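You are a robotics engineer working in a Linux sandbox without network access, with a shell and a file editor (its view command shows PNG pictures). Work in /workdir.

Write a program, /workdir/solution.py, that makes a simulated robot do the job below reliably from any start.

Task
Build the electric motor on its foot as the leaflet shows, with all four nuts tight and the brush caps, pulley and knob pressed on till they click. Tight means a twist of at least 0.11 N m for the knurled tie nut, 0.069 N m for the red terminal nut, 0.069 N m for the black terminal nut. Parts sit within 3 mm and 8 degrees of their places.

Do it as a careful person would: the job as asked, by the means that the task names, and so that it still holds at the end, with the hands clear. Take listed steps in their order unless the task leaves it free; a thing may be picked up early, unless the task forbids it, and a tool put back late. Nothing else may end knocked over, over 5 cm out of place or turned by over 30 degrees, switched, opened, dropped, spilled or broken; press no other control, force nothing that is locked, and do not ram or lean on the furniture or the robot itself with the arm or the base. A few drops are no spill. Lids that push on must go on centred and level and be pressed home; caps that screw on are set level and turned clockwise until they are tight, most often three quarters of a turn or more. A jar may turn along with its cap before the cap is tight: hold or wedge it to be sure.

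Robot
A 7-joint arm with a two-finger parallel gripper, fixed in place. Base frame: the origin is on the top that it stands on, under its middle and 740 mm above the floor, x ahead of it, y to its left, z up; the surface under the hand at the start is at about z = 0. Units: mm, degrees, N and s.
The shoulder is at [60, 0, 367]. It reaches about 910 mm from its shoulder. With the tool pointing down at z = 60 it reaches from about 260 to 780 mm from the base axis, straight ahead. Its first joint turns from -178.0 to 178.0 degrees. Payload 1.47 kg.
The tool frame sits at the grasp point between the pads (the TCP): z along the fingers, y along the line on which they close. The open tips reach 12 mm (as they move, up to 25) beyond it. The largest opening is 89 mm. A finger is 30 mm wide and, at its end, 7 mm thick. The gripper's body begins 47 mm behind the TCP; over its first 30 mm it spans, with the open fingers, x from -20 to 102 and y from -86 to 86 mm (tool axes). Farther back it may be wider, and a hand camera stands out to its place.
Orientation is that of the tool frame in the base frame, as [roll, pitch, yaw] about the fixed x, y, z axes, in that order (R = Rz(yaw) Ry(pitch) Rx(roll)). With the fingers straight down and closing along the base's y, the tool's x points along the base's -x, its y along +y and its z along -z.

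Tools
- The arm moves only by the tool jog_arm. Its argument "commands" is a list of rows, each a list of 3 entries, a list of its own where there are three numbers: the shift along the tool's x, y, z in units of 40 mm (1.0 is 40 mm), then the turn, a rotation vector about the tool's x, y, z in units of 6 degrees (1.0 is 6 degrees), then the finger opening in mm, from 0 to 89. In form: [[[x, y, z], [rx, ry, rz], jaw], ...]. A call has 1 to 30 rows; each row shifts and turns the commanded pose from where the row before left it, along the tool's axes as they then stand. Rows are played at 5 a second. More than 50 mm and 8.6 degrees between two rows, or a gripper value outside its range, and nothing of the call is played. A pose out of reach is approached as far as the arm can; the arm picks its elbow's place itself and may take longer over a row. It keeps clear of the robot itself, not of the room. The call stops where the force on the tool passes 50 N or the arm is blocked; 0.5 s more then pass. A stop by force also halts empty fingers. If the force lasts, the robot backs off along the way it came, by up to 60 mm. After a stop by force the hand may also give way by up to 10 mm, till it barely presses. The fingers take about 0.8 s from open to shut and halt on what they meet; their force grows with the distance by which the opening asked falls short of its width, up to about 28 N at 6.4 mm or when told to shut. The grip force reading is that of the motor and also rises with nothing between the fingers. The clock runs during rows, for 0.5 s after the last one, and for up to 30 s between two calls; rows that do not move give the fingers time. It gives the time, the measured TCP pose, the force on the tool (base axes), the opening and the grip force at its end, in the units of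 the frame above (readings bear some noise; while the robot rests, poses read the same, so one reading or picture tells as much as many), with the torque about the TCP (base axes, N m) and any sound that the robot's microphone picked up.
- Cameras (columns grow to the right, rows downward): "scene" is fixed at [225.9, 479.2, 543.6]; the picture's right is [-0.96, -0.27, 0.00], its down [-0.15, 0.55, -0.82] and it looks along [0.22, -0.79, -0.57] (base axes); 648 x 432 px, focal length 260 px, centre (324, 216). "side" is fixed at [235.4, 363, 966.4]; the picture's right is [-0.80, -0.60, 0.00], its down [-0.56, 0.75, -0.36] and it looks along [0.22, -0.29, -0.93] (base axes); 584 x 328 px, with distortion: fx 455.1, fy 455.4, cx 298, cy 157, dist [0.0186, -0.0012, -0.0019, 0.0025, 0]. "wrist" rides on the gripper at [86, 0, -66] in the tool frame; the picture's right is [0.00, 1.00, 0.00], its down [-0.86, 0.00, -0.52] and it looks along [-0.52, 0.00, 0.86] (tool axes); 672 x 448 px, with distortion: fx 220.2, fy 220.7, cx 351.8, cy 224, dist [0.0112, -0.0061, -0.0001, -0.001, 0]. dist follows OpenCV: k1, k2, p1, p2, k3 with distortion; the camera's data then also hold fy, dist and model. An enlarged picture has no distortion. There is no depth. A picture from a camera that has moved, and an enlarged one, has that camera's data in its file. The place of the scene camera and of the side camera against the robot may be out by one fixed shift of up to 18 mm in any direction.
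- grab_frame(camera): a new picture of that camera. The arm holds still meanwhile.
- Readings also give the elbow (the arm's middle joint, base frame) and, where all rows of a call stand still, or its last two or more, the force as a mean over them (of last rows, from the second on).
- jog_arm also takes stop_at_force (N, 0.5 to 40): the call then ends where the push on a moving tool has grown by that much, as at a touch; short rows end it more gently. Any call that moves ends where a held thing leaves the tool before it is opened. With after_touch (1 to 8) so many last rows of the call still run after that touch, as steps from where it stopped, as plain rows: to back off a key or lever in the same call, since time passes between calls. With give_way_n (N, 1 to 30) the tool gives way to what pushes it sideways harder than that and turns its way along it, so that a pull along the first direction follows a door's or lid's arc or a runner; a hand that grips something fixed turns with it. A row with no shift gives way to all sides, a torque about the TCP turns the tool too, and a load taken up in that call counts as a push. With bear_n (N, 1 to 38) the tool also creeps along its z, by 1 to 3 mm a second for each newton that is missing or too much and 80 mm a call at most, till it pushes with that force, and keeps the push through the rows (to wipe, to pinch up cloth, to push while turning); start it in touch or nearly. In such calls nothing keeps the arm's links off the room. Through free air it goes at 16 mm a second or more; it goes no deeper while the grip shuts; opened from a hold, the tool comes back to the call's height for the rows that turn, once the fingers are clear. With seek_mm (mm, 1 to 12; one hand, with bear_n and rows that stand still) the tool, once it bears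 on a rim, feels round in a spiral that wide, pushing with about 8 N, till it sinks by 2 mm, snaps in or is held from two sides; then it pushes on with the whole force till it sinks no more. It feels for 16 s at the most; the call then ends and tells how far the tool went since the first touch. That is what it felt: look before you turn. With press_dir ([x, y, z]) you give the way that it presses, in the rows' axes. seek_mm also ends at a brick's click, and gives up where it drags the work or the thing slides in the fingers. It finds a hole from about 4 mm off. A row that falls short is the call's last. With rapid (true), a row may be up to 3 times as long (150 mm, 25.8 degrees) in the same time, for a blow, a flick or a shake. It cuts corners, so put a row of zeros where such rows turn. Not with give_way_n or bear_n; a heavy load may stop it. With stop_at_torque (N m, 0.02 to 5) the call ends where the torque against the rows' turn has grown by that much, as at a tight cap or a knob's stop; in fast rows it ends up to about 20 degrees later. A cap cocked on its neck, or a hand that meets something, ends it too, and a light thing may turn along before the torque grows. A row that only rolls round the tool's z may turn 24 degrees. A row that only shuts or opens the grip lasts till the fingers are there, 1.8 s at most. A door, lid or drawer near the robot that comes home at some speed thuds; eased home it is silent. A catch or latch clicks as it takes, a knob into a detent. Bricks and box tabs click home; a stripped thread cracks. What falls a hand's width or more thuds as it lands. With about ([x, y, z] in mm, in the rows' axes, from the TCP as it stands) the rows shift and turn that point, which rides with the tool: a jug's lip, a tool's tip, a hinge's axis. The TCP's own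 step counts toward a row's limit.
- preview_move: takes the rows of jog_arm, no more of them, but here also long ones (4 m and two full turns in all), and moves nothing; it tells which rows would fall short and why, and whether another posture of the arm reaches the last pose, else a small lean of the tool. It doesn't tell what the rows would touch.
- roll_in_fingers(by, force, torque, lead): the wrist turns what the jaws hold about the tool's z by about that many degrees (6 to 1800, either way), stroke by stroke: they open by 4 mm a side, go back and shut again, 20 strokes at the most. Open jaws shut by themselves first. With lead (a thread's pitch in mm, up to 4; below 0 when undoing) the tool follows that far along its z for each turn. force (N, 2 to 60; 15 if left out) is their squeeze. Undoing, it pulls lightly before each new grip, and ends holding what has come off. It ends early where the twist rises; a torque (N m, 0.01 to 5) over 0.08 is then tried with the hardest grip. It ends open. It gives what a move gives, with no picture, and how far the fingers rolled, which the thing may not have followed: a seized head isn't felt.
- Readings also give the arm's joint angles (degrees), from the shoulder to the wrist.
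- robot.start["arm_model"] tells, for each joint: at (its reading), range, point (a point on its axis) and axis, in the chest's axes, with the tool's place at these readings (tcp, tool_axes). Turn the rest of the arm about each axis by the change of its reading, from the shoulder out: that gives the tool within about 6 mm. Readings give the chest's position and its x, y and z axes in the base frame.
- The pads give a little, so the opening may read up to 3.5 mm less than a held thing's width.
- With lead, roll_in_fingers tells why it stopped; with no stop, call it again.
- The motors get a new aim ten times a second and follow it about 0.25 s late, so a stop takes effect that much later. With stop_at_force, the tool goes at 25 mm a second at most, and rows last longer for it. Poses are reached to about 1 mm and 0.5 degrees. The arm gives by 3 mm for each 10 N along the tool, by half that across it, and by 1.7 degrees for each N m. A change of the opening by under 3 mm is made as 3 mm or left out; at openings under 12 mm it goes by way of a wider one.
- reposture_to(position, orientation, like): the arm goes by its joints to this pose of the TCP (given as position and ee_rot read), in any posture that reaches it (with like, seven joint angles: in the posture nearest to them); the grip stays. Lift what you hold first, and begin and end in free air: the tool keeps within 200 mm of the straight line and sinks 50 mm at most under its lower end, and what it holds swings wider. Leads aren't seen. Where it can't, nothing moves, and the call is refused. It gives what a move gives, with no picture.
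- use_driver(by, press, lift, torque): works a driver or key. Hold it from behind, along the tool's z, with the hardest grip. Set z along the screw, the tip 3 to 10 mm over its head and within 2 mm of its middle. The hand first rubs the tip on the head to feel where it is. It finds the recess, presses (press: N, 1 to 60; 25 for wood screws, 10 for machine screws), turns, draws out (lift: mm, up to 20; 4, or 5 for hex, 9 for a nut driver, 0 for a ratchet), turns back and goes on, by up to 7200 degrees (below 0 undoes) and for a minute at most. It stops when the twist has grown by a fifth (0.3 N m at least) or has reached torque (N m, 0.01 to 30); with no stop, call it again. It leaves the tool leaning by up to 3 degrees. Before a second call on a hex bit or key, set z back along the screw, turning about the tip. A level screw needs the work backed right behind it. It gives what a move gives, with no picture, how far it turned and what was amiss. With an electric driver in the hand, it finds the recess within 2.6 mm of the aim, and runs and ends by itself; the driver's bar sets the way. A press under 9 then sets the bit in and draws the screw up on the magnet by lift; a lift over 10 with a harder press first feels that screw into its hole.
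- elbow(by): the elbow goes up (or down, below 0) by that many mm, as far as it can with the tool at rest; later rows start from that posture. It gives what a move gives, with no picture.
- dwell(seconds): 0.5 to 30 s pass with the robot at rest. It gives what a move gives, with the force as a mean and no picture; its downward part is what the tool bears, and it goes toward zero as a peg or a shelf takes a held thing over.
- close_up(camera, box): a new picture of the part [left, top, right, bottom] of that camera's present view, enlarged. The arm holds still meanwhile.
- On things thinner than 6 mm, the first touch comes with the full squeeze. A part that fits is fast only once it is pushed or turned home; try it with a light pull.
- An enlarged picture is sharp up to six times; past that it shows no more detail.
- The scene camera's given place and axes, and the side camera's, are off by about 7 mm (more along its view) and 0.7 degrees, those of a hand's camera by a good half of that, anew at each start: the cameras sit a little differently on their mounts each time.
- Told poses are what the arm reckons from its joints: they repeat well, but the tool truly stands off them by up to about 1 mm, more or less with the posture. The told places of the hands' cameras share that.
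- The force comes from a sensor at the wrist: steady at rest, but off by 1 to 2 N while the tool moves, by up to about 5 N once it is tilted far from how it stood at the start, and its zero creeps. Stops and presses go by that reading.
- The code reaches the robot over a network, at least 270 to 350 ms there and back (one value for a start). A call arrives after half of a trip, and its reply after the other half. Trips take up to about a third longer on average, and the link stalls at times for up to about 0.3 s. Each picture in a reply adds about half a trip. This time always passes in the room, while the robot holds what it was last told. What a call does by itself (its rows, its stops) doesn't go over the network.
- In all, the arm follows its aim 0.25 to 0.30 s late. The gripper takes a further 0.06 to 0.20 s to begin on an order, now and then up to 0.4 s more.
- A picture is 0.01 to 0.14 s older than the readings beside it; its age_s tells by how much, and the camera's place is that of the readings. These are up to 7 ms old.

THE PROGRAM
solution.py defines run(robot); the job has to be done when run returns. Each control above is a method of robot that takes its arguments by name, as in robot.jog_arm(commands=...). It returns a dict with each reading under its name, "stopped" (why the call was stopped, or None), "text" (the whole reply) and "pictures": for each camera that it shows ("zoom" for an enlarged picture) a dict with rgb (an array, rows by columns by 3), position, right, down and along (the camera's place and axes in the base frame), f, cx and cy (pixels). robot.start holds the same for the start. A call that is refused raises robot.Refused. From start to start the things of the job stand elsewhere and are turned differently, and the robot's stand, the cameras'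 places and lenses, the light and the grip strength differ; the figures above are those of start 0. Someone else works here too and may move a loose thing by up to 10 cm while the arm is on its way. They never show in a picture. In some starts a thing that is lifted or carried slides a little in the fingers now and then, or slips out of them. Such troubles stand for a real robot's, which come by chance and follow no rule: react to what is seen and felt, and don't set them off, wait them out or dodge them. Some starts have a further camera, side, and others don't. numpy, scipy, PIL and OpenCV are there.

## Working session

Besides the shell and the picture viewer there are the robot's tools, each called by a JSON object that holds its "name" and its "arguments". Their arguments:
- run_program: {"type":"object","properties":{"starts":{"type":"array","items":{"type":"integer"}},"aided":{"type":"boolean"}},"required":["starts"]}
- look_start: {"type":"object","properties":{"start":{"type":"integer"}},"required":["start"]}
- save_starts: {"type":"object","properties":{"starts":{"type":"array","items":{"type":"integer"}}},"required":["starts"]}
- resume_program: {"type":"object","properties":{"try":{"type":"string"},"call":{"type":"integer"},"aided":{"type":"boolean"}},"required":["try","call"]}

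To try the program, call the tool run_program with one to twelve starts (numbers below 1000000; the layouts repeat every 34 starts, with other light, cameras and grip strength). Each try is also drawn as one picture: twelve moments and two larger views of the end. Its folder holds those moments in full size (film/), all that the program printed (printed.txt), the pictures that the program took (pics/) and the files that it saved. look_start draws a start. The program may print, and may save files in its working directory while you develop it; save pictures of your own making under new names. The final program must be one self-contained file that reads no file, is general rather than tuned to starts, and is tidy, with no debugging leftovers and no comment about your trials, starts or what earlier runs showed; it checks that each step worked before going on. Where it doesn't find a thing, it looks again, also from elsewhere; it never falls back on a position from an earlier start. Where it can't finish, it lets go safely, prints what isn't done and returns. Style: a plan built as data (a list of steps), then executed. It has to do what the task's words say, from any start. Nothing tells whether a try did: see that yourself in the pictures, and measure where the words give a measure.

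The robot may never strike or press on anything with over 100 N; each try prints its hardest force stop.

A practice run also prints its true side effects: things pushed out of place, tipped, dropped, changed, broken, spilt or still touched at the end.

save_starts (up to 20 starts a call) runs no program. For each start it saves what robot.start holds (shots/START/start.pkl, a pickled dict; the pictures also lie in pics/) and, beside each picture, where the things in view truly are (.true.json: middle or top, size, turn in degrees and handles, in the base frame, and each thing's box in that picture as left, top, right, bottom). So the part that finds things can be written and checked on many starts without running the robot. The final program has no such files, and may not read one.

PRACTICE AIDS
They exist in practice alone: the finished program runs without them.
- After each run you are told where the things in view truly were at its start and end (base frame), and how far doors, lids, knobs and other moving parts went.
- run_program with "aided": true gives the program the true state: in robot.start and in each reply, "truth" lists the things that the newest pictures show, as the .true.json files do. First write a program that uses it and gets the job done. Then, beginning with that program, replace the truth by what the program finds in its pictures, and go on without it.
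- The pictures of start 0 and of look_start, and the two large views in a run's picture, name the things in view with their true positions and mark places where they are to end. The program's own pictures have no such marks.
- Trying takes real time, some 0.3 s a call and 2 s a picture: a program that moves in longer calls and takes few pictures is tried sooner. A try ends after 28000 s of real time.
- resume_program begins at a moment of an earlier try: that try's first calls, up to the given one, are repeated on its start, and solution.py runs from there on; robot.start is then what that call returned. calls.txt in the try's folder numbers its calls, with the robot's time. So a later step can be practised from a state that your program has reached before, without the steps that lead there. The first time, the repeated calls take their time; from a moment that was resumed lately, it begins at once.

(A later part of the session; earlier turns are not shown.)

```bash
cd /workdir && cat src/60_room.py src/65_find.py
```

```text
# ---------------------------------------------------------------- room for the hand

SKY, LEAFLET_TOP, WALL = 330.0, 275.0, 400
STAND = [Solid(slab(284, 354), 73, 102, (0, 45)), Solid(112, 0, 75), Solid(65, 100, 120, (60, 0)),
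         Solid(55, 100, 300, (60, 0)), Solid(88, 290, 450, (60, 0)),
         Solid(55, 100, 120, (-113, 172)), Solid(38, 100, 900, (-113, 172))]


def disc(radius):
    span = np.arange(-np.floor(radius), radius + 0.01)
    return (np.linalg.norm(lattice(span, span), axis=-1) <= radius + 0.3).astype(np.uint8)


class Room:
    """How high things stand around the foot, millimetre by millimetre, and where the robot's stand is."""

    CORNER, SIZE, MARGINS = np.array([-640, -520]), (1280, 1040), (12, 6, 3, 1.5, 0)

    def __init__(self, foot, ground=LEAFLET_TOP, bodies=()):
        """ground holds the heights of what has no model, bodies are (pose, solids) pairs."""
        self.foot = foot
        heights = np.zeros(self.SIZE, np.float32) + ground
        heights[:, WALL - self.CORNER[1]:] = 2000
        for pose, solids in bodies:
            place = foot.inverse() * pose
            for solid in solids:
                if place.lean < 5:
                    cover = self.cover(place(with_z(solid.corners, solid.high)))
                    np.maximum(heights, place.p[2] + solid.high, out=heights, where=cover)
                else:
                    points = place(solid.skin(0.7))
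                    np.maximum.at(heights, self.cells(points), points[:, 2])
        self.levels = [cv2.dilate(heights, disc(margin)) for margin in self.MARGINS]

    @classmethod
    def cells(cls, points):
        return tuple(np.clip(np.round(points[:, :2] - cls.CORNER).astype(int), 0, np.array(cls.SIZE) - 1).T)

    @classmethod
    def cover(cls, outline):
        corners = ((outline[:, 1::-1] - cls.CORNER[::-1]) * 8).astype(np.int32)
        return cv2.fillPoly(np.zeros(cls.SIZE, np.uint8), [corners], 1, shift=3) > 0

    def around(self, points, headroom=0.4):
        """The widest margin that is free around these points; below 0, how deep they reach into something."""
        near = points[(np.abs(points[:, :2] - [0, 45]) < [185, 205]).all(1)]
        to_stand = min(solid.distance(near).min() for solid in STAND) if len(near) else np.inf
        points = self.foot.inside(points)
        cells, lowest = self.cells(points), points[:, 2] - headroom
        for margin, level in zip(self.MARGINS, self.levels):
            depth = max((level[cells] - lowest).max(), margin - to_stand)
            if depth <= 0:
                return margin
        return -depth

    def free_spots(self, reach):
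        """Points of the bare bench, each with the distance to the nearest thing, where that is over reach."""
        clear = cv2.distanceTransform(np.uint8(self.levels[-1] == 0), cv2.DIST_L2, 5)
        spots = with_z(lattice(spread(-400, 300, 20), spread(-260, 200, 20)).reshape(-1, 2), 0)
        spots, clear = self.foot(spots), clear[self.cells(spots)]
        clear = np.minimum(clear, STAND[0].beyond(spots[:, :2]) - 60)
        return spots[clear > reach], clear[clear > reach]

    def along(self, poses, body, headroom=0.4):
        return min([self.around(pose(body), headroom) for pose in poses], default=self.MARGINS[0])


def way_up(linkage, room, pose, height, body):
    """Poses from this one up to the height: straight up where there is room, else drawing back along the fingers."""
    back, ways = pose.R[:2, 2] / min(pose.R[2, 2], -0.5), []
    rises = spread(0, max(height - pose.p[2], 0), 12)[1:]
    wanted = min(room.around(pose(body)), 3)
    for slant in (0, 1, 2):
        way = [linkage.within_reach(pose.shifted(vec(slant * back * np.clip(rise - 6, 0, 130), rise))) for rise in rises]
        ways.append((room.along(way, body), -slant, way))
        if ways[-1][0] >= wanted or np.linalg.norm(back) < 0.1:
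            break
    return max(ways)[2]


def plan_route(arm, room, goal, body):
    """Poses up from the hand and down to the goal, no higher than it takes to swing the body's points across."""
    linkage, start, routes = arm.linkage, arm.aim, []
    lowest = max(start.p[2], goal.p[2])
    for height in spread(lowest, max(lowest, SKY + 40), 20):
        up = [start] + way_up(linkage, room, start, height, body)
        down = way_up(linkage, room, goal, height, body)[::-1] + [goal]
        first, last = linkage.posture(up[-1]), linkage.posture(down[0])
        if first is None or last is None:
            continue
        postures = first + spread(0, 1, 2.5 / max(np.abs(last - first)[:-1].max(), 25))[:, None] * (last - first)
        margin = min(room.around(np.vstack([linkage.place(joints)[0](body), linkage.forearm(joints)]), 16)
                     for joints in postures)
        routes.append((margin, -height, up, down))
        if margin >= room.MARGINS[0]:
            break
    if not routes or max(routes)[0] < 0:
        raise Trouble('the way is blocked')
    return max(routes)[2:]


def travel(arm, room, goal, opening=None, load=None):
    """Brings the hand up, across and down to the goal: empty with this opening, or holding the load's points."""
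    widths = np.round([arm.gap, arm.gap if opening is None else opening])
    body = hand_points(widths.max() + 1, widths.min())
    up, down = plan_route(arm, room, goal, body if load is None else np.vstack([body, load]))
    arm.go(*up[2::2], up[-1], *([] if opening is None else [opening]))
    arm.swing(down[0])
    arm.go(*down[2::2], goal, None)
# ---------------------------------------------------------------- finding things in pictures

class Thing:
    """A part of the kit and where it is. An unsure one may have fallen and wants a closer look."""

    def __init__(self, kind, pose, unsure=False):
        self.kind, self.pose, self.solids, self.unsure = kind, pose, SHAPES[kind], unsure

    @property
    def body(self):
        return self.pose, self.solids

    @property
    def middle(self):
        return self.pose(skin_of(self.kind).mean(0))

    @property
    def round(self):
        """Whether it looks the same however it is turned on the bench."""
        return abs(self.pose.R[2, 2]) > 0.99 and all(solid.round for solid in self.solids)

    @property
    def upright(self):
        return self.pose.lean < 1

    def flipped(self):
        """The pose with its two ends changed over."""
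        return self.pose * Pose(skin_of(self.kind)[:, 2].max() * UP, turn([0, 180, 0]))

    def shadow(self):
        """Its outline on the bench."""
        return Solid(cv2.convexHull(np.float32(self.pose(skin_of(self.kind))[:, :2]))[:, 0], 0, 0)

    def overlaps(self, other):
        """Whether the two would take up the same room."""
        for one, two in ((self, other), (other, self)):
            points = two.pose.inside(one.pose(skin_of(one.kind)))
            if np.mean(np.min([solid.distance(points) for solid in two.solids], 0) < 2) > 0.35:
                return True
        return False


@lru_cache(maxsize=None)
def skin_of(kind):
    step = max(solid.radius for solid in SHAPES[kind]) ** 0.5 * 0.8
    return np.vstack([solid.skin(step) for solid in SHAPES[kind]])


def resting(kind, tilt=(0, 0), level=0.0):
    """The pose of a thing tilted by this rotation vector with its lowest point on the level."""
    axes = turn(vec(tilt[:2], 0))
    return Pose((level - (skin_of(kind) @ axes[2]).min()) * UP, axes)


class Mosaic:
    """A stretch of the bench from above, a cell to the millimetre, put together from several close-ups."""

    def __init__(self, foot, views, bench):
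        self.foot, self.views, self.bench, self.fields = foot, views, bench, {}
        spans = np.vstack([self.footprint(view, 0) for view in views])
        self.corner = np.maximum(spans.min(0), Room.CORNER).astype(int)
        self.size = np.minimum(spans.max(0), Room.CORNER + Room.SIZE).astype(int) - self.corner
        self.sights = [self.sight(view) for view in views]

    @staticmethod
    def frame(view):
        return np.float32([[0, 0], [1, 0], [1, 1], [0, 1]] * (view.size - 1))

    def footprint(self, view, z):
        return self.foot.inside(view.on_level(self.frame(view), z))[:, :2]

    def laid_flat(self, view, image, z):
        """The cells that a picture covers at this height, and the image in them."""
        outline = self.footprint(view, z) - self.corner
        low = np.clip(outline.min(0), 0, self.size - 8).astype(int)
        high = np.clip(outline.max(0), low + 8, self.size).astype(int)
        mapping = cv2.getPerspectiveTransform(self.frame(view), np.float32(outline - low)[:, ::-1].copy())
        return tuple(map(slice, low, high)), cv2.warpPerspective(image, mapping, (high - low)[::-1].tolist())

    @staticmethod
    def sight(view):
        """Which pixels look past the hand and the robot's stand."""
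        pixels = lattice(*[spread(0, side - 1, 8) for side in view.size[::-1]])[..., ::-1]
        blocked = hidden(view.on_level(pixels.reshape(-1, 2), 1), view.eye, view.screens + [(Pose(), STAND)], 1.0)
        sight = cv2.resize(np.float32(~blocked.reshape(pixels.shape[:2])), view.size.tolist())
        return cv2.erode(sight, disc(5), borderValue=0)

    def field(self, z):
        """The sharp edges that lie at this height, as complex numbers: their strength and twice their direction."""
        if z not in self.fields:
            total, count = np.zeros(self.size, np.complex64), np.zeros(self.size, np.float32)
            for view, sight in zip(self.views, self.sights):
                cells, tone = self.laid_flat(view, view.tone(0.8), z)
                edge = ((cv2.Sobel(tone, -1, 0, 1) + 1j * cv2.Sobel(tone, -1, 1, 0)) ** 2).sum(-1) / 64 + 1e-9
                steep = np.sqrt(np.abs(edge))
                ridge = np.maximum(steep - 0.8 * cv2.GaussianBlur(steep, (0, 0), 2.5) - 0.004, 0)
                seen = self.laid_flat(view, sight, z)[1]
                total[cells] += seen * edge / np.abs(edge) * ridge / (ridge + FAINT)
                count[cells] += seen
            pairs = np.dstack([total.real, total.imag]) / np.maximum(count, 1)[..., None]
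            self.fields[z] = cv2.GaussianBlur(pairs, (0, 0), 0.9).view(np.complex64)[..., 0]
        return self.fields[z]

    def seeds(self, kind, rest, where, count):
        """The poses of a thing, resting so and within the mask where, whose outline from above is seen best."""
        solids, eye = SHAPES[kind], rest.inside(5000 * UP)
        reach = np.linalg.norm(rest(skin_of(kind))[:, :2], axis=1).max()
        edges = [edge for solid in solids for edge in solid.edges(eye, max(2, reach / 9))]
        points, ways = np.vstack([edge[0] for edge in edges]), np.vstack([edge[1] for edge in edges]) @ rest.R.T
        keep = ~hidden(points, eye, [(Pose(), solids)]) & (np.abs(ways[:, 2]) < 0.8)
        points, ways = rest(points[keep]), ways[keep]
        turning = not Thing(kind, rest).round
        stride = 2 if turning else 1
        cells = np.argwhere(where[::stride, ::stride]) * stride
        margin, levels = int(reach) + 2, 4 * np.round(points[:, 2] / 4 - 0.01)
        fields = {z: np.pad(self.field(z), margin) for z in set(levels)}
        width = self.size[1] + 2 * margin
        spots, best, best_yaw = (cells + margin) @ [width, 1], -1.0, 0.0
        for yaw in np.arange(0, 360, min(180 / reach, 12) if turning else 360):
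            score = 0
            for z, point, way in zip(levels, points @ spin(yaw).T, unit(ways[:, :2]) @ spin(yaw)[:2, :2].T):
                edge = fields[z].take(spots + int(np.round(point[:2]) @ [width, 1]))
                score = score + (edge * np.complex64(complex(way[1], way[0]) ** 2)).real
            best_yaw, best = np.where(score > best, yaw, best_yaw), np.maximum(best, score)
        found = []
        while len(found) < count and np.max(best, initial=0) > 0.04 * len(points):
            top = best.argmax()
            found.append((best[top], Thing(kind, self.foot * flat(*cells[top] + self.corner, 0, best_yaw[top]) * rest)))
            best = np.where(np.linalg.norm(cells - cells[top], axis=1) < 9, 0, best)
        return found

    def candidates(self, kind, rest, where):
        """Likely things of a kind that rest in this way, each with its likeness from 0 to 1."""
        seeds = [(thing, score, best_views(self.views, thing.middle)) for score, thing in self.seeds(kind, rest, where, 30)]
        seeds = [(score * looks(thing, views, self.bench), thing, views) for thing, score, views in seeds if views]
        return [(self.rate(thing, views), thing) for _, thing, views in sorted(seeds, key=lambda seed: -seed[0])[:5]]

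    def rate(self, thing, views):
        """Sets the thing where the pictures have it, and tells its likeness."""
        freedom = [2, 2, 0, 0, 0, 0 if thing.round else 4]
        fits = [fit_edges([view], thing.solids, thing.pose, freedom, (2.5, 1.5, 0.8)) for view in views]
        thing.pose = max(fits, key=lambda fit: fit.support).pose
        return np.mean([fit.support for fit in fits]) * looks(thing, views, self.bench)

    def bears_out(self, thing):
        """Whether the thing is still there, as far as these pictures can tell."""
        views = best_views(self.views, thing.middle)
        return not views or self.rate(Thing(thing.kind, thing.pose), views) > 0.2

    def find(self, wanted, known, doubted=()):
        """Things of the wanted kinds (a list, with repeats) apart from the known ones and from doubted sightings.

        It looks for things standing on the bench, then for fallen ones, then on top of other things.
        """
        wanted, found = list(wanted), []
        cells = lattice(*map(np.arange, self.size)) + self.corner
        marked = cv2.dilate(np.uint8(np.abs(self.field(12)) > 0.15), disc(20)) > 0
        marked &= (np.abs(cells - [-20, -40]) < [520, 320]).all(-1)
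        pool = []
        for rests, least, on_top in ((slice(1), 0.45, False), (slice(1, None), 0.3, False), (slice(None), 0.2, True)):
            room = Room(self.foot, 0, [(self.foot, FOOT)] + [thing.body for thing in known + found])
            tops = np.round(room.levels[3][room.cells(cells.reshape(-1, 2))]).reshape(self.size)
            levels = [z for z in np.unique(tops) if 0 < z < 70 and (tops == z).sum() > 1200] if on_top else [0]
            for kind in sorted(set(wanted)):
                for level in levels:
                    where = marked & (tops == level if on_top else FOOT[0].beyond(cells) > 0)
                    for tilt, rise in RESTS[kind][rests]:
                        pool += self.candidates(kind, resting(kind, tilt, level + rise), where)
            for likeness, thing in sorted(pool, key=lambda entry: -entry[0]):
                rivals = known + found + [other for other in doubted if other.kind == thing.kind]
                if likeness > least and thing.kind in wanted and not any(map(thing.overlaps, rivals)):
                    thing.unsure = likeness < 0.4 or on_top or not thing.upright
                    wanted.remove(thing.kind)
                    found.append(thing)
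        return found

    def bare(self):
        """The cells of the room's map in which some picture shows plain bench."""
        bare = np.zeros(self.size, bool)
        for view, sight in zip(self.views, self.sights):
            tone = view.tone(1.5)
            steep = np.linalg.norm(np.dstack([cv2.Sobel(tone, -1, 1, 0), cv2.Sobel(tone, -1, 0, 1)]), axis=-1) / 8
            tint = opponent(np.exp(tone) - 24) - self.bench
            patches, _ = ndimage.label((steep < 0.03) & (np.abs(tint) < [0.8, 0.05, 0.05]).all(-1) & (sight > 0.5))
            large = np.bincount(patches.ravel()) > 0.03 * patches.size
            cells, plain = self.laid_flat(view, np.float32(large[patches] & (patches > 0)), 0)
            bare[cells] |= plain > 0.5
        before = self.corner - Room.CORNER
        return np.pad(bare, np.transpose([before, Room.SIZE - before - self.size]))

    def ground(self, things):
        """Safe heights for all that is neither bench nor one of the things: the leaflets and other kits."""
        cells = lattice(*map(np.arange, Room.SIZE)) + Room.CORNER
        known = Room(self.foot, 0, [(self.foot, FOOT)] + [thing.body for thing in things]).levels[0]
        by_stand = STAND[0].beyond(self.foot(with_z(cells, 0))[..., :2]) < 70
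        clutter = np.uint8(~self.bare() & ((known == 0) | (known > SKY)) & ~by_stand)
        clutter = cv2.morphologyEx(clutter, cv2.MORPH_OPEN, disc(5))
        depth = cv2.distanceTransform(clutter, cv2.DIST_L2, 5)
        far = cv2.morphologyEx(clutter * (cells[..., 1] > 130), cv2.MORPH_OPEN, np.ones((50, 40), np.uint8))
        run = np.maximum.accumulate(cv2.dilate(far, np.ones((25, 5), np.uint8)), axis=1).cumsum(1)
        return np.float32(np.maximum(clutter * np.minimum(20 + 2 * depth, 160), np.minimum(2.2 * run, LEAFLET_TOP)))


def colours_at(view, points, screens=()):
    """The opponent colours of those of the points that are in plain sight."""
    pixels = view.project(points)
    pixels = pixels[view.holds(pixels) & ~hidden(points, view.eye, view.screens + list(screens))]
    return opponent(view.sample(pixels)) if len(pixels) else np.zeros((0, 3))


def bench_colour(foot, views):
    spots = lattice(spread(-300, 300, 15), spread(-200, 150, 15)).reshape(-1, 2)
    spots = foot(with_z(spots[FOOT[0].beyond(spots) > 15], 0))
    return np.median(np.vstack([colours_at(view, spots) for view in views]), 0)


def paint_match(thing, views, bench, screens=()):
    """From 0 to 1, how well the colour seen suits the thing's kind; glare in some of the pictures does little harm."""
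    due, points = np.array(PAINTS[thing.kind]), thing.pose(skin_of(thing.kind))
    play = np.array([0.45, 0.06, 0.06]) + [0, 0.3, 0.3] * np.abs(due)
    samples = [colours_at(view, points, [thing.body, *screens]) for view in views]
    matches = [np.exp(-0.5 * np.sum(((np.median(colours, 0) - bench - due) / play) ** 2))
               for colours in samples if len(colours) > 5]
    return (np.max(matches) + np.mean(matches)) / 2 if matches else 0.0


def looks(thing, views, bench):
    """From 0 to 1, how much the pictures show a thing of this colour with plain bench around it."""
    around, way = thing.shadow().rim(3)
    around = with_z(around + 5 * way[:, ::-1] * [1, -1], 0)
    if thing.pose(skin_of(thing.kind))[:, 2].min() > 10:
        return 0.7 * paint_match(thing, views, bench)
    colours = np.vstack([colours_at(view, around, [thing.body]) for view in views])
    plain = (np.abs(colours - bench)[:, 1:] < 0.06).all(1).sum() / max(len(colours), 1)
    return paint_match(thing, views, bench) * min(0.3 + plain, 1)


def best_views(views, point, count=3):
    """The pictures that show a point nearest to their middle."""
    pixels = [view.project(point) for view in views]
    shown = [(np.abs(pixel / view.size - 0.5).max(), i) for i, (view, pixel) in enumerate(zip(views, pixels))
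             if view.holds(pixel, 12) and not hidden(point[None], view.eye, view.screens + [(Pose(), STAND)])[0]]
    return [views[i] for _, i in sorted(shown)[:count]]
```

```bash
cd /workdir && cat src/70_survey.py src/75_grasp.py
```

```text
# ---------------------------------------------------------------- looking the bench over

def locate_foot(arm, eye):
    """Finds the foot in the room's cameras, then measures it and the hand camera's mount from several sides."""
    guesses = [(likeness, name, pose) for name, view in eye.wide.items() for likeness, pose in guess_feet(view)]
    for _, name, guess in sorted(guesses, key=lambda guess: -guess[0]):
        view = eye.look_at(guess([0, 0, PLATE_TOP]), 200, name)
        foot = lay_on_holes(view, guess)
        if len(find_holes(view, foot)[0]) >= 15:
            break
    else:
        raise Trouble('the foot is not to be seen')
    arm.play(arm.linkage.within_reach(arm.tool.at_height(max(arm.tool.p[2], SKY + 50))))
    views = []
    for height, twist, lean in ((SKY, 100, 0), (150, 100, 0), (170, 50, 20), (150, 0, 0), (170, -50, -20), (150, -100, 0)):
        top = foot([0, 0, PLATE_TOP])
        arm.swing(eye.stance(top, height, arm.linkage.bearing_of(top) + twist, lean, -20 if views else 0))
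        views.append(eye.look_at(top, 170))
        if len(views) == 1:
            foot, eye.mount, _ = fit_foot(views, foot, eye.mount)
    foot, eye.mount, _ = fit_foot(views, foot, eye.mount)
    return foot, views


def overhead(linkage, room, point):
    """The pose nearest to high over a point of the bench that leaves the arm at ease."""
    shifts = lattice(*[np.arange(-320, 321, 40)] * 2).reshape(-1, 2)
    for shift in sorted(shifts, key=np.linalg.norm):
        spot = vec(point[:2] + shift, SKY)
        tool = Pose(spot, pointing_down(linkage.bearing_of(spot)))
        stretch, fold = linkage.slack(tool)
        if stretch > 4 and fold > 160 and room.around(tool(hand_points(WIDEST, WIDEST))) >= room.MARGINS[0]:
            return tool
    raise Trouble('a part of the bench is out of sight')


class Bench:
    """What stands where, kept up to date by looking."""

    WHOLE = lattice(spread(-380, 300, 170), spread(-220, 200, 140))
    NEARBY = lattice([-70, 70], [-55, 55])
    KIT = [step.part for step in PLAN] + ['brush block', 'spare block']

    def __init__(self, arm, eye):
        self.arm, self.eye, self.last_seen = arm, eye, None
        self.loose, self.built, self.doubted, self.taken = [], [], [], []
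        self.foot, views = locate_foot(arm, eye)
        tiles = self.tiles(self.WHOLE, Room(self.foot))
        views += best_views(tiles, self.foot([0, 0, PLATE_TOP]), 6)
        self.foot, eye.mount, counts = fit_foot(views, self.foot, eye.mount)
        if sum(count > 30 for count in counts) < 5:
            raise Trouble('the foot could not be measured')
        for view in tiles:
            view.camera = view.told * eye.mount
        self.colour = bench_colour(self.foot, tiles)
        mosaic = Mosaic(self.foot, tiles, self.colour)
        self.take_stock(mosaic)
        self.ground = mosaic.ground(self.loose)

    def tiles(self, grid, room):
        """Close-ups from high above of the bench around these points of the foot's frame."""
        tiles, points = [], self.foot(with_z(np.vstack([row[::(-1) ** i] for i, row in enumerate(grid)]), 0))
        for point in points[STAND[0].beyond(points[:, :2]) > -50]:
            try:
                travel(self.arm, room, overhead(self.arm.linkage, Room(self.foot), point), WIDEST)
            except Trouble as trouble:
                print(f'A look is left out: {trouble}.')
                continue
            tiles.append(self.eye.look_at(point, 260))
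        if not tiles:
            raise Trouble('the bench cannot be looked at')
        return tiles

    def missing(self):
        kinds = list(self.KIT)
        for thing in self.loose + self.built:
            if thing.kind in kinds:
                kinds.remove(thing.kind)
        return kinds

    def take_stock(self, mosaic):
        """Strikes off the things that the mosaic doesn't bear out and adds the missing ones that it shows."""
        self.loose = [thing for thing in self.loose if not in_block(thing) and mosaic.bears_out(thing)]
        others = [kind for kind in self.missing() if kind != 'carbon brush']
        self.loose += mosaic.find(others, self.loose + self.built, self.doubted)
        holes = [block.pose * flat(x, 0, 4) for block in self.loose if block.kind == 'brush block' for x in (-19, 19)]
        self.loose += [Thing('carbon brush', hole) for hole in holes
                       if all(np.linalg.norm(hole.p - gone.pose.p) > 8 for gone in self.taken if in_block(gone))]
        brushes = [kind for kind in self.missing() if kind == 'carbon brush']
        self.loose += mosaic.find(brushes, self.loose + self.built, self.doubted)

    def search(self, grid):
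        known = list(self.loose)
        self.take_stock(Mosaic(self.foot, self.tiles(grid, self.room()), self.colour))
        for thing in self.loose:
            thing.unsure |= thing not in known and not in_block(thing)

    def take(self, thing):
        """Notes that a thing is no longer where it stood."""
        self.loose.remove(thing)
        self.taken.append(Thing(thing.kind, thing.pose))

    def miss(self, point):
        """Notes where something went missing."""
        self.last_seen = self.foot.inside(point)[:2]

    def locate(self, kind):
        """A loose thing of this kind. What has gone missing is looked for nearby, then all over the bench."""
        grids = [self.WHOLE, self.WHOLE + [60, -60]]
        for _ in range(8):
            if self.last_seen is not None and self.missing():
                self.search(self.last_seen + self.NEARBY)
            self.last_seen = None
            while kind in self.missing() and grids:
                self.search(grids.pop(0))
            things = [thing for thing in self.loose if thing.kind == kind]
            if not things:
                break
            thing = min(things, key=lambda thing: (not thing.unsure, np.linalg.norm(thing.pose.p - self.foot.p)))
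            if not thing.unsure or self.examine(thing):
                return thing
            self.take(thing)
            self.doubted.append(thing)
            self.miss(thing.pose.p)
        raise Trouble('it is not to be seen')

    def bodies(self, but=None):
        rests = [(gone.pose.at_height(0), PLATE_REST) for gone in self.taken
                 if gone.kind == 'brush plate' and gone.pose.p[2] > 5]
        return [(self.foot, FOOT)] + rests + [thing.body for thing in self.loose + self.built if thing is not but]

    def room(self, but=None):
        return Room(self.foot, self.ground, self.bodies(but))

    def screens(self, thing):
        """The bodies that might hide a part of this thing."""
        return [(pose, solids) for pose, solids in self.bodies(thing) if np.linalg.norm(pose.p - thing.pose.p) < 170]

    def picture_of(self, thing, margin=22):
        return self.eye.look_at(thing.middle, 1.2 * np.ptp(skin_of(thing.kind), axis=0).max() + margin)

    def pictures_around(self, thing):
        """Close-ups of a thing from up to three sides, each from as near as there is room."""
        linkage, room, views = self.arm.linkage, self.room(), []
        top = vec(thing.middle[:2], thing.pose(skin_of(thing.kind))[:, 2].max())
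        for twist in (110, 0, -110):
            stances = [self.eye.stance(top, height, linkage.bearing_of(top) + twist, lean, 0)
                       for height in range(55, 260, 20) for lean in ((0,) if twist else (0, -25))]
            stances = [tool for tool in stances if room.around(tool(hand_points(40, 40)), 10) >= 6
                       and linkage.posture(tool) is not None]
            if stances:
                travel(self.arm, room, stances[0], 40)
                views.append(self.picture_of(thing, 30))
        if not views:
            raise Trouble('it cannot be looked at')
        return views

    def fit(self, thing, views, freedom, reach):
        reaches = [size for size in (6, 4, 2.5, 1.5, 1, 0.6, 0.4) if size <= reach]
        return fit_edges(views, thing.solids, thing.pose, freedom, reaches, self.screens(thing))

    def sharpness(self, thing, pose, views):
        return np.hstack([sharpness(view, thing.solids, pose, self.screens(thing)) for view in views])

    def gauge(self, thing, views, lowest, highest):
        """How much higher than thought the thing is, within these bounds, and how clearly that is seen."""
        rises = spread(lowest, highest, 0.5)
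        sights = [self.sharpness(thing, thing.pose.raised(rise), views) for rise in rises]
        clarity = [sharp @ telling / (telling.sum() + 3) for sharp, telling in sights]
        return rises[np.argmax(clarity)], max(clarity)

    def examine(self, thing):
        """Measures from several sides how a thing has come to rest. Returns whether it is there at all."""
        views, guesses, findings = self.pictures_around(thing), [thing.pose], []
        if thing.kind not in ALIKE_ENDS and thing.kind != 'armature':
            guesses.append(thing.flipped())
        for guess in guesses:
            for reach in (4, 1.5):
                thing.pose = guess
                pose = self.fit(thing, views, [3, 3, 3, 8, 8, 8], reach).pose
                sharp = self.sharpness(thing, pose, views)[0]
                findings.append(((sharp - 0.4).sum(), sharp.sum() / (len(sharp) + 3), pose))
        _, clarity, thing.pose = max(findings, key=lambda finding: finding[0])
        if thing.kind in ALIKE_ENDS and thing.pose.lean > 120:
            thing.pose = thing.flipped()
        thing.pose, thing.unsure = squared_up(thing), False
        return clarity > 0.35


def in_block(thing):
    return thing.kind == 'carbon brush' and thing.upright and abs(thing.pose.p[2] - 4) < 0.1


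def squared_up(thing):
    """The thing's pose, set exactly upright, level or on the bench where it nearly is so."""
    pose, skin = thing.pose, skin_of(thing.kind)
    off = wrap(pose.lean, 90)
    if abs(off) < 150 / np.ptp(skin, axis=0).max() ** 1.2:
        axes = turn(off * unit(np.cross(pose.R[:, 2], UP))) @ pose.R
        pose = Pose(thing.middle - axes @ skin.mean(0), axes)
    lowest = pose(skin)[:, 2].min()
    return pose.raised(-lowest) if abs(lowest) < 1.8 else pose
# ---------------------------------------------------------------- choosing grips

CRAMP = {12: 0, 6: 1, 3: 4, 1.5: 12, 0: 40}
OPEN_TO_TAKE, OPEN_TO_LEAVE = 14, 6


def hand_on(kind, heading, lean=0, aside=0):
    """The tool's pose in a part's frame. A leaning hand holds the part near the lower corner of its pads."""
    grip, side = GRIPS[kind], 1 if lean >= 0 else -1
    sine, cosine = np.sin(np.radians(abs(lean))), np.cos(np.radians(lean))
    corner_height = max(grip.floor, grip.tips - 16 * sine)
    corner_past = np.clip((grip.tips + 2.5 - corner_height) * cosine / max(sine, 1e-6), 4.5, max(16 * cosine, 4.5))
    axes = pointing_down(heading) @ turn([0, lean, 0])
    corner = (aside - side * corner_past) * spin(heading)[:, 0] + corner_height * UP
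    return Pose(corner - axes @ [-side * 16, 0, tip_reach(grip.width)], axes)


def hand_around(kind, opening):
    width = GRIPS[kind].width
    return hand_points(round(width + opening), round(width))


def touch_of(kind, hand):
    """The length along which the pads touch a part that the hand holds so."""
    grip = GRIPS[kind]
    x, _, z = hand.inside(spread(*grip.span, 0.25)[:, None] * UP).T
    return 0.25 * np.sum((np.abs(x) < 15) & (np.abs(z - tip_reach(grip.width) + 16) < 16))


def cleared(room, thing, hand):
    """The hand, raised out of whatever the thing rests on."""
    tool = thing.pose * hand
    depth = -room.around(tool(hand_around(thing.kind, OPEN_TO_TAKE)))
    return thing.pose.inverse() * tool.raised(depth + 0.3) if depth > 0 else hand


def plain_holds(room, thing):
    """Ways to take a thing that stands upright, as (drawback, tool's pose in the thing's frame), best first."""
    closing = GRIPS[thing.kind].closing
    styles = [(0, 0), (0, 8), (0, -8)] + [(sign * lean, 0) for lean in (10, 20, 28, 36, 45, 54) for sign in (1, -1)]
    holds = [(0.5 * abs(lean) + 0.25 * abs(aside), hand_on(thing.kind, heading, lean, aside)) for lean, aside in styles
             for heading in (range(0, 360, 10) if closing is None else (closing - 90, closing + 90))]
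    if thing.kind == 'brush plate':
        holds = [(drawback, cleared(room, thing, hand)) for drawback, hand in holds]
    return [hold for hold in holds if touch_of(thing.kind, hold[1]) > 1.5]


def pinches(room, thing):
    """Ways to take a thing that has fallen over, with the fingers closing level, as plain_holds gives them."""
    grip, up, holds = GRIPS[thing.kind], thing.pose.R[2], []
    if grip.closing is not None:
        closings = (grip.closing, grip.closing + 180)
    else:
        closings = range(0, 360, 20) if abs(up[2]) > 0.97 else (bearing(up) - 90, bearing(up) + 90)
    for closing in closings:
        across = spin(closing)[:, 0]
        for lean in (0, 20, -20, -35, -45, -54, -62):
            along = turn(lean * across) @ unit((up @ across) * across - up)
            axes = np.stack([np.cross(across, along), across, along], 1)
            for aside in np.arange(-24, 24.1, 2):
                hand = Pose(np.mean(grip.span) * UP - axes @ [aside, 0, tip_reach(grip.width) - 12], axes)
                hand = cleared(room, thing, hand)
                touch = touch_of(thing.kind, hand)
                if touch > min(3.5, 0.6 * np.ptp(grip.span)):
                    holds.append((0.05 * abs(lean) + 40 / touch + 0.02 * abs(aside), hand))
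    return sorted(holds, key=lambda hold: hold[0])


def awkwardness(linkage, room, tool, body):
    """How cramped, twisted or stretched the arm is at a pose; infinite where it can't be."""
    twist, slack = abs(linkage.twist_of(tool)), min(linkage.slack(tool) + linkage.slack(tool.raised(25)))
    if twist > TWIST_LIMIT or slack < 4 or tool.lean < 115:
        return np.inf
    return CRAMP.get(room.around(tool(body)), np.inf) + max(twist - 100, 0) / 10 + twist / 200 + max(20 - slack, 0) / 3


def approachable(linkage, room, tool, body):
    return linkage.posture(tool) is not None and room.along(way_up(linkage, room, tool, tool.p[2] + 120, body), body) >= 0


def takeable(linkage, room, thing, hand):
    """Whether the hand can get there, and would touch the thing with its pads alone."""
    points = hand(hand_around(thing.kind, 2))
    points = points[np.linalg.norm(points, axis=1) < 100]
    return (min(solid.distance(points).min() for solid in thing.solids) > -1
            and approachable(linkage, room, thing.pose * hand, hand_around(thing.kind, OPEN_TO_TAKE)))


def turned_poses(kind, pose):
    """The poses in which a part looks as it does in this one."""
    yaws = range(0, 360, 10) if GRIPS[kind].closing is None else (0,) if kind == 'field core' else (0, 180)
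    return [pose * flat(0, 0, 0, yaw) for yaw in yaws]


def easiest_goal(linkage, room, kind, hand, goals):
    """Of the part's goal poses, the one that suits this hold best, after its awkwardness."""
    body = hand_around(kind, OPEN_TO_LEAVE)
    costs = [awkwardness(linkage, room, goal * hand, body) for goal in goals]
    for i in np.argsort(costs):
        if np.isfinite(costs[i]) and linkage.posture(goals[i] * hand) is not None:
            return costs[i], goals[i]
    return np.inf, None


def choose_hold(linkage, room, thing, holds, goals):
    """The hold that serves best to take a thing and to set it at one of the goals; None if none does."""
    body, best, best_hand, tried = hand_around(thing.kind, OPEN_TO_TAKE), np.inf, None, {}
    for drawback, hand in holds:
        cost = drawback + awkwardness(linkage, room, thing.pose * hand, body) if drawback < best else np.inf
        if cost < best:
            style = (drawback, round(hand.lean), None if GRIPS[thing.kind].closing is None else id(hand))
            if style not in tried:
                tried[style] = easiest_goal(linkage, room, thing.kind, hand, goals)[0]
            if cost + tried[style] < best and takeable(linkage, room, thing, hand):
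                best, best_hand = cost + tried[style], hand
    return best_hand


def parking_spots(linkage, room, kind, near):
    """A few roomy spots of the bench within the arm's easy reach."""
    reach = np.linalg.norm((skin_of(kind) - skin_of(kind).mean(0))[:, :2], axis=1).max()
    spots, clear = room.free_spots(reach + 14)
    costs = (np.abs(np.linalg.norm((spots - linkage.shoulder)[:, :2], axis=1) - 470) / 40
             - np.minimum(clear - reach, 60) / 8 + np.linalg.norm(spots - near, axis=1) / 100)
    chosen = []
    for spot in spots[np.argsort(costs)]:
        if len(chosen) < 8 and all(np.linalg.norm(spot - other) > 50 for other in chosen):
            chosen.append(spot)
    return chosen


def set_down(kind, hand, tilt):
    """How the held part comes down on the bench, tilted about the fingers' line: its pose and the fall that is left."""
    rests = [resting(kind, way * tilt * hand.R[:, 1]) for way in (1, -1)]
    rest = max(rests, key=lambda rest: (rest * hand).lean)
    fall = max(0.8 - (rest * hand)(hand_around(kind, OPEN_TO_LEAVE))[:, 2].min(), 0)
    return rest.shifted(vec(-rest(skin_of(kind).mean(0))[:2], fall)), fall


def parkings(linkage, room, kind, hand, tilt, spots):
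    """The poses in which the hand can leave a part at one of the spots, the easiest first."""
    rest, body = set_down(kind, hand, tilt)[0], hand_around(kind, OPEN_TO_TAKE)
    for spot in spots:
        poses = [flat(*spot, yaw) * rest for yaw in range(0, 360, 15)]
        costs = [awkwardness(linkage, room, pose * hand, body) for pose in poses]
        for i in np.argsort(costs):
            if costs[i] < 12 and approachable(linkage, room, poses[i] * hand, body):
                yield poses[i]


def choose_move(linkage, room, thing, goals, tilts=(0, 90)):
    """How to take a thing: the hold, and the pose in which to park it first (None: it can go straight to a goal).

    A fallen thing is parked upright or, where that is too much for one move, on its side so that the next one can do.
    """
    kind = thing.kind
    holds = plain_holds(room, thing) if thing.pose.lean < 15 else pinches(room, thing)
    if thing.upright or kind == 'armature':
        hand = choose_hold(linkage, room, thing, holds, goals)
        if hand:
            return hand, None
    spots, body = parking_spots(linkage, room, kind, thing.middle), hand_around(kind, OPEN_TO_TAKE)
    for tilt in tilts:
        if thing.upright and tilt or kind == 'armature' and not thing.upright and not tilt:
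            continue
        falls = [set_down(kind, hand, tilt)[1] for _, hand in holds]
        ranked = [(drawback + 1.5 * fall + awkwardness(linkage, room, thing.pose * hand, body), hand)
                  for (drawback, hand), fall in zip(holds, falls) if fall < 8]
        hands = (hand for cost, hand in sorted(ranked, key=lambda hold: hold[0])
                 if np.isfinite(cost) and takeable(linkage, room, thing, hand))
        for hand in islice(hands, 6):
            for pose in islice(parkings(linkage, room, kind, hand, tilt, spots), 60):
                parked = Thing(kind, pose.raised(-pose(skin_of(kind))[:, 2].min()))
                if choose_move(linkage, room, parked, goals, (0,) if tilt else ())[0]:
                    return hand, pose
    return None, None


def choose_stroke(linkage, room, kind, pose):
    """The poses of the longest clockwise stroke that the hand has room for around a nut."""
    body, best, outward = hand_around(kind, OPEN_TO_LEAVE), (0, None), linkage.bearing_of(pose.p)
    for aside in (0, 8, -8):
        hands = [Pose(pose.p) * hand_on(kind, outward + twist, 0, aside) for twist in range(135, -136, -5)]
        margins = np.array([room.around(hand(body)) for hand in hands])
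        for margin, worth in ((3, 1.0), (1.5, 0.6)):
            for span, in ndimage.find_objects(ndimage.label(margins >= margin)[0]):
                first = int(np.clip(len(hands) // 2 - 18, span.start, max(span.start, span.stop - 37)))
                stroke = hands[first:min(span.stop, first + 37)]
                merit = min(len(stroke), 20) * worth * (0.6 if aside else 1) + 0.01 * len(stroke)
                if merit > best[0] and len(stroke) > 4:
                    best = merit, stroke
    if best[1] is None:
        raise Trouble('there is no room to turn it')
    return best[1]


def choose_push(linkage, room, top):
    """The pose in which the shut finger tips rest on this point."""
    tools = [Pose(top + spin(heading) @ [aside, 0, tip_reach(0)], pointing_down(heading))
             for aside in (0, 8, -8) for heading in range(0, 360, 10)]
    costs = [awkwardness(linkage, room, tool, hand_points(0, 0)) + np.linalg.norm((tool.p - top)[:2]) / 4 for tool in tools]
    if np.isinf(min(costs)):
        raise Trouble('there is no room to press it')
    return tools[int(np.argmin(costs))]
```

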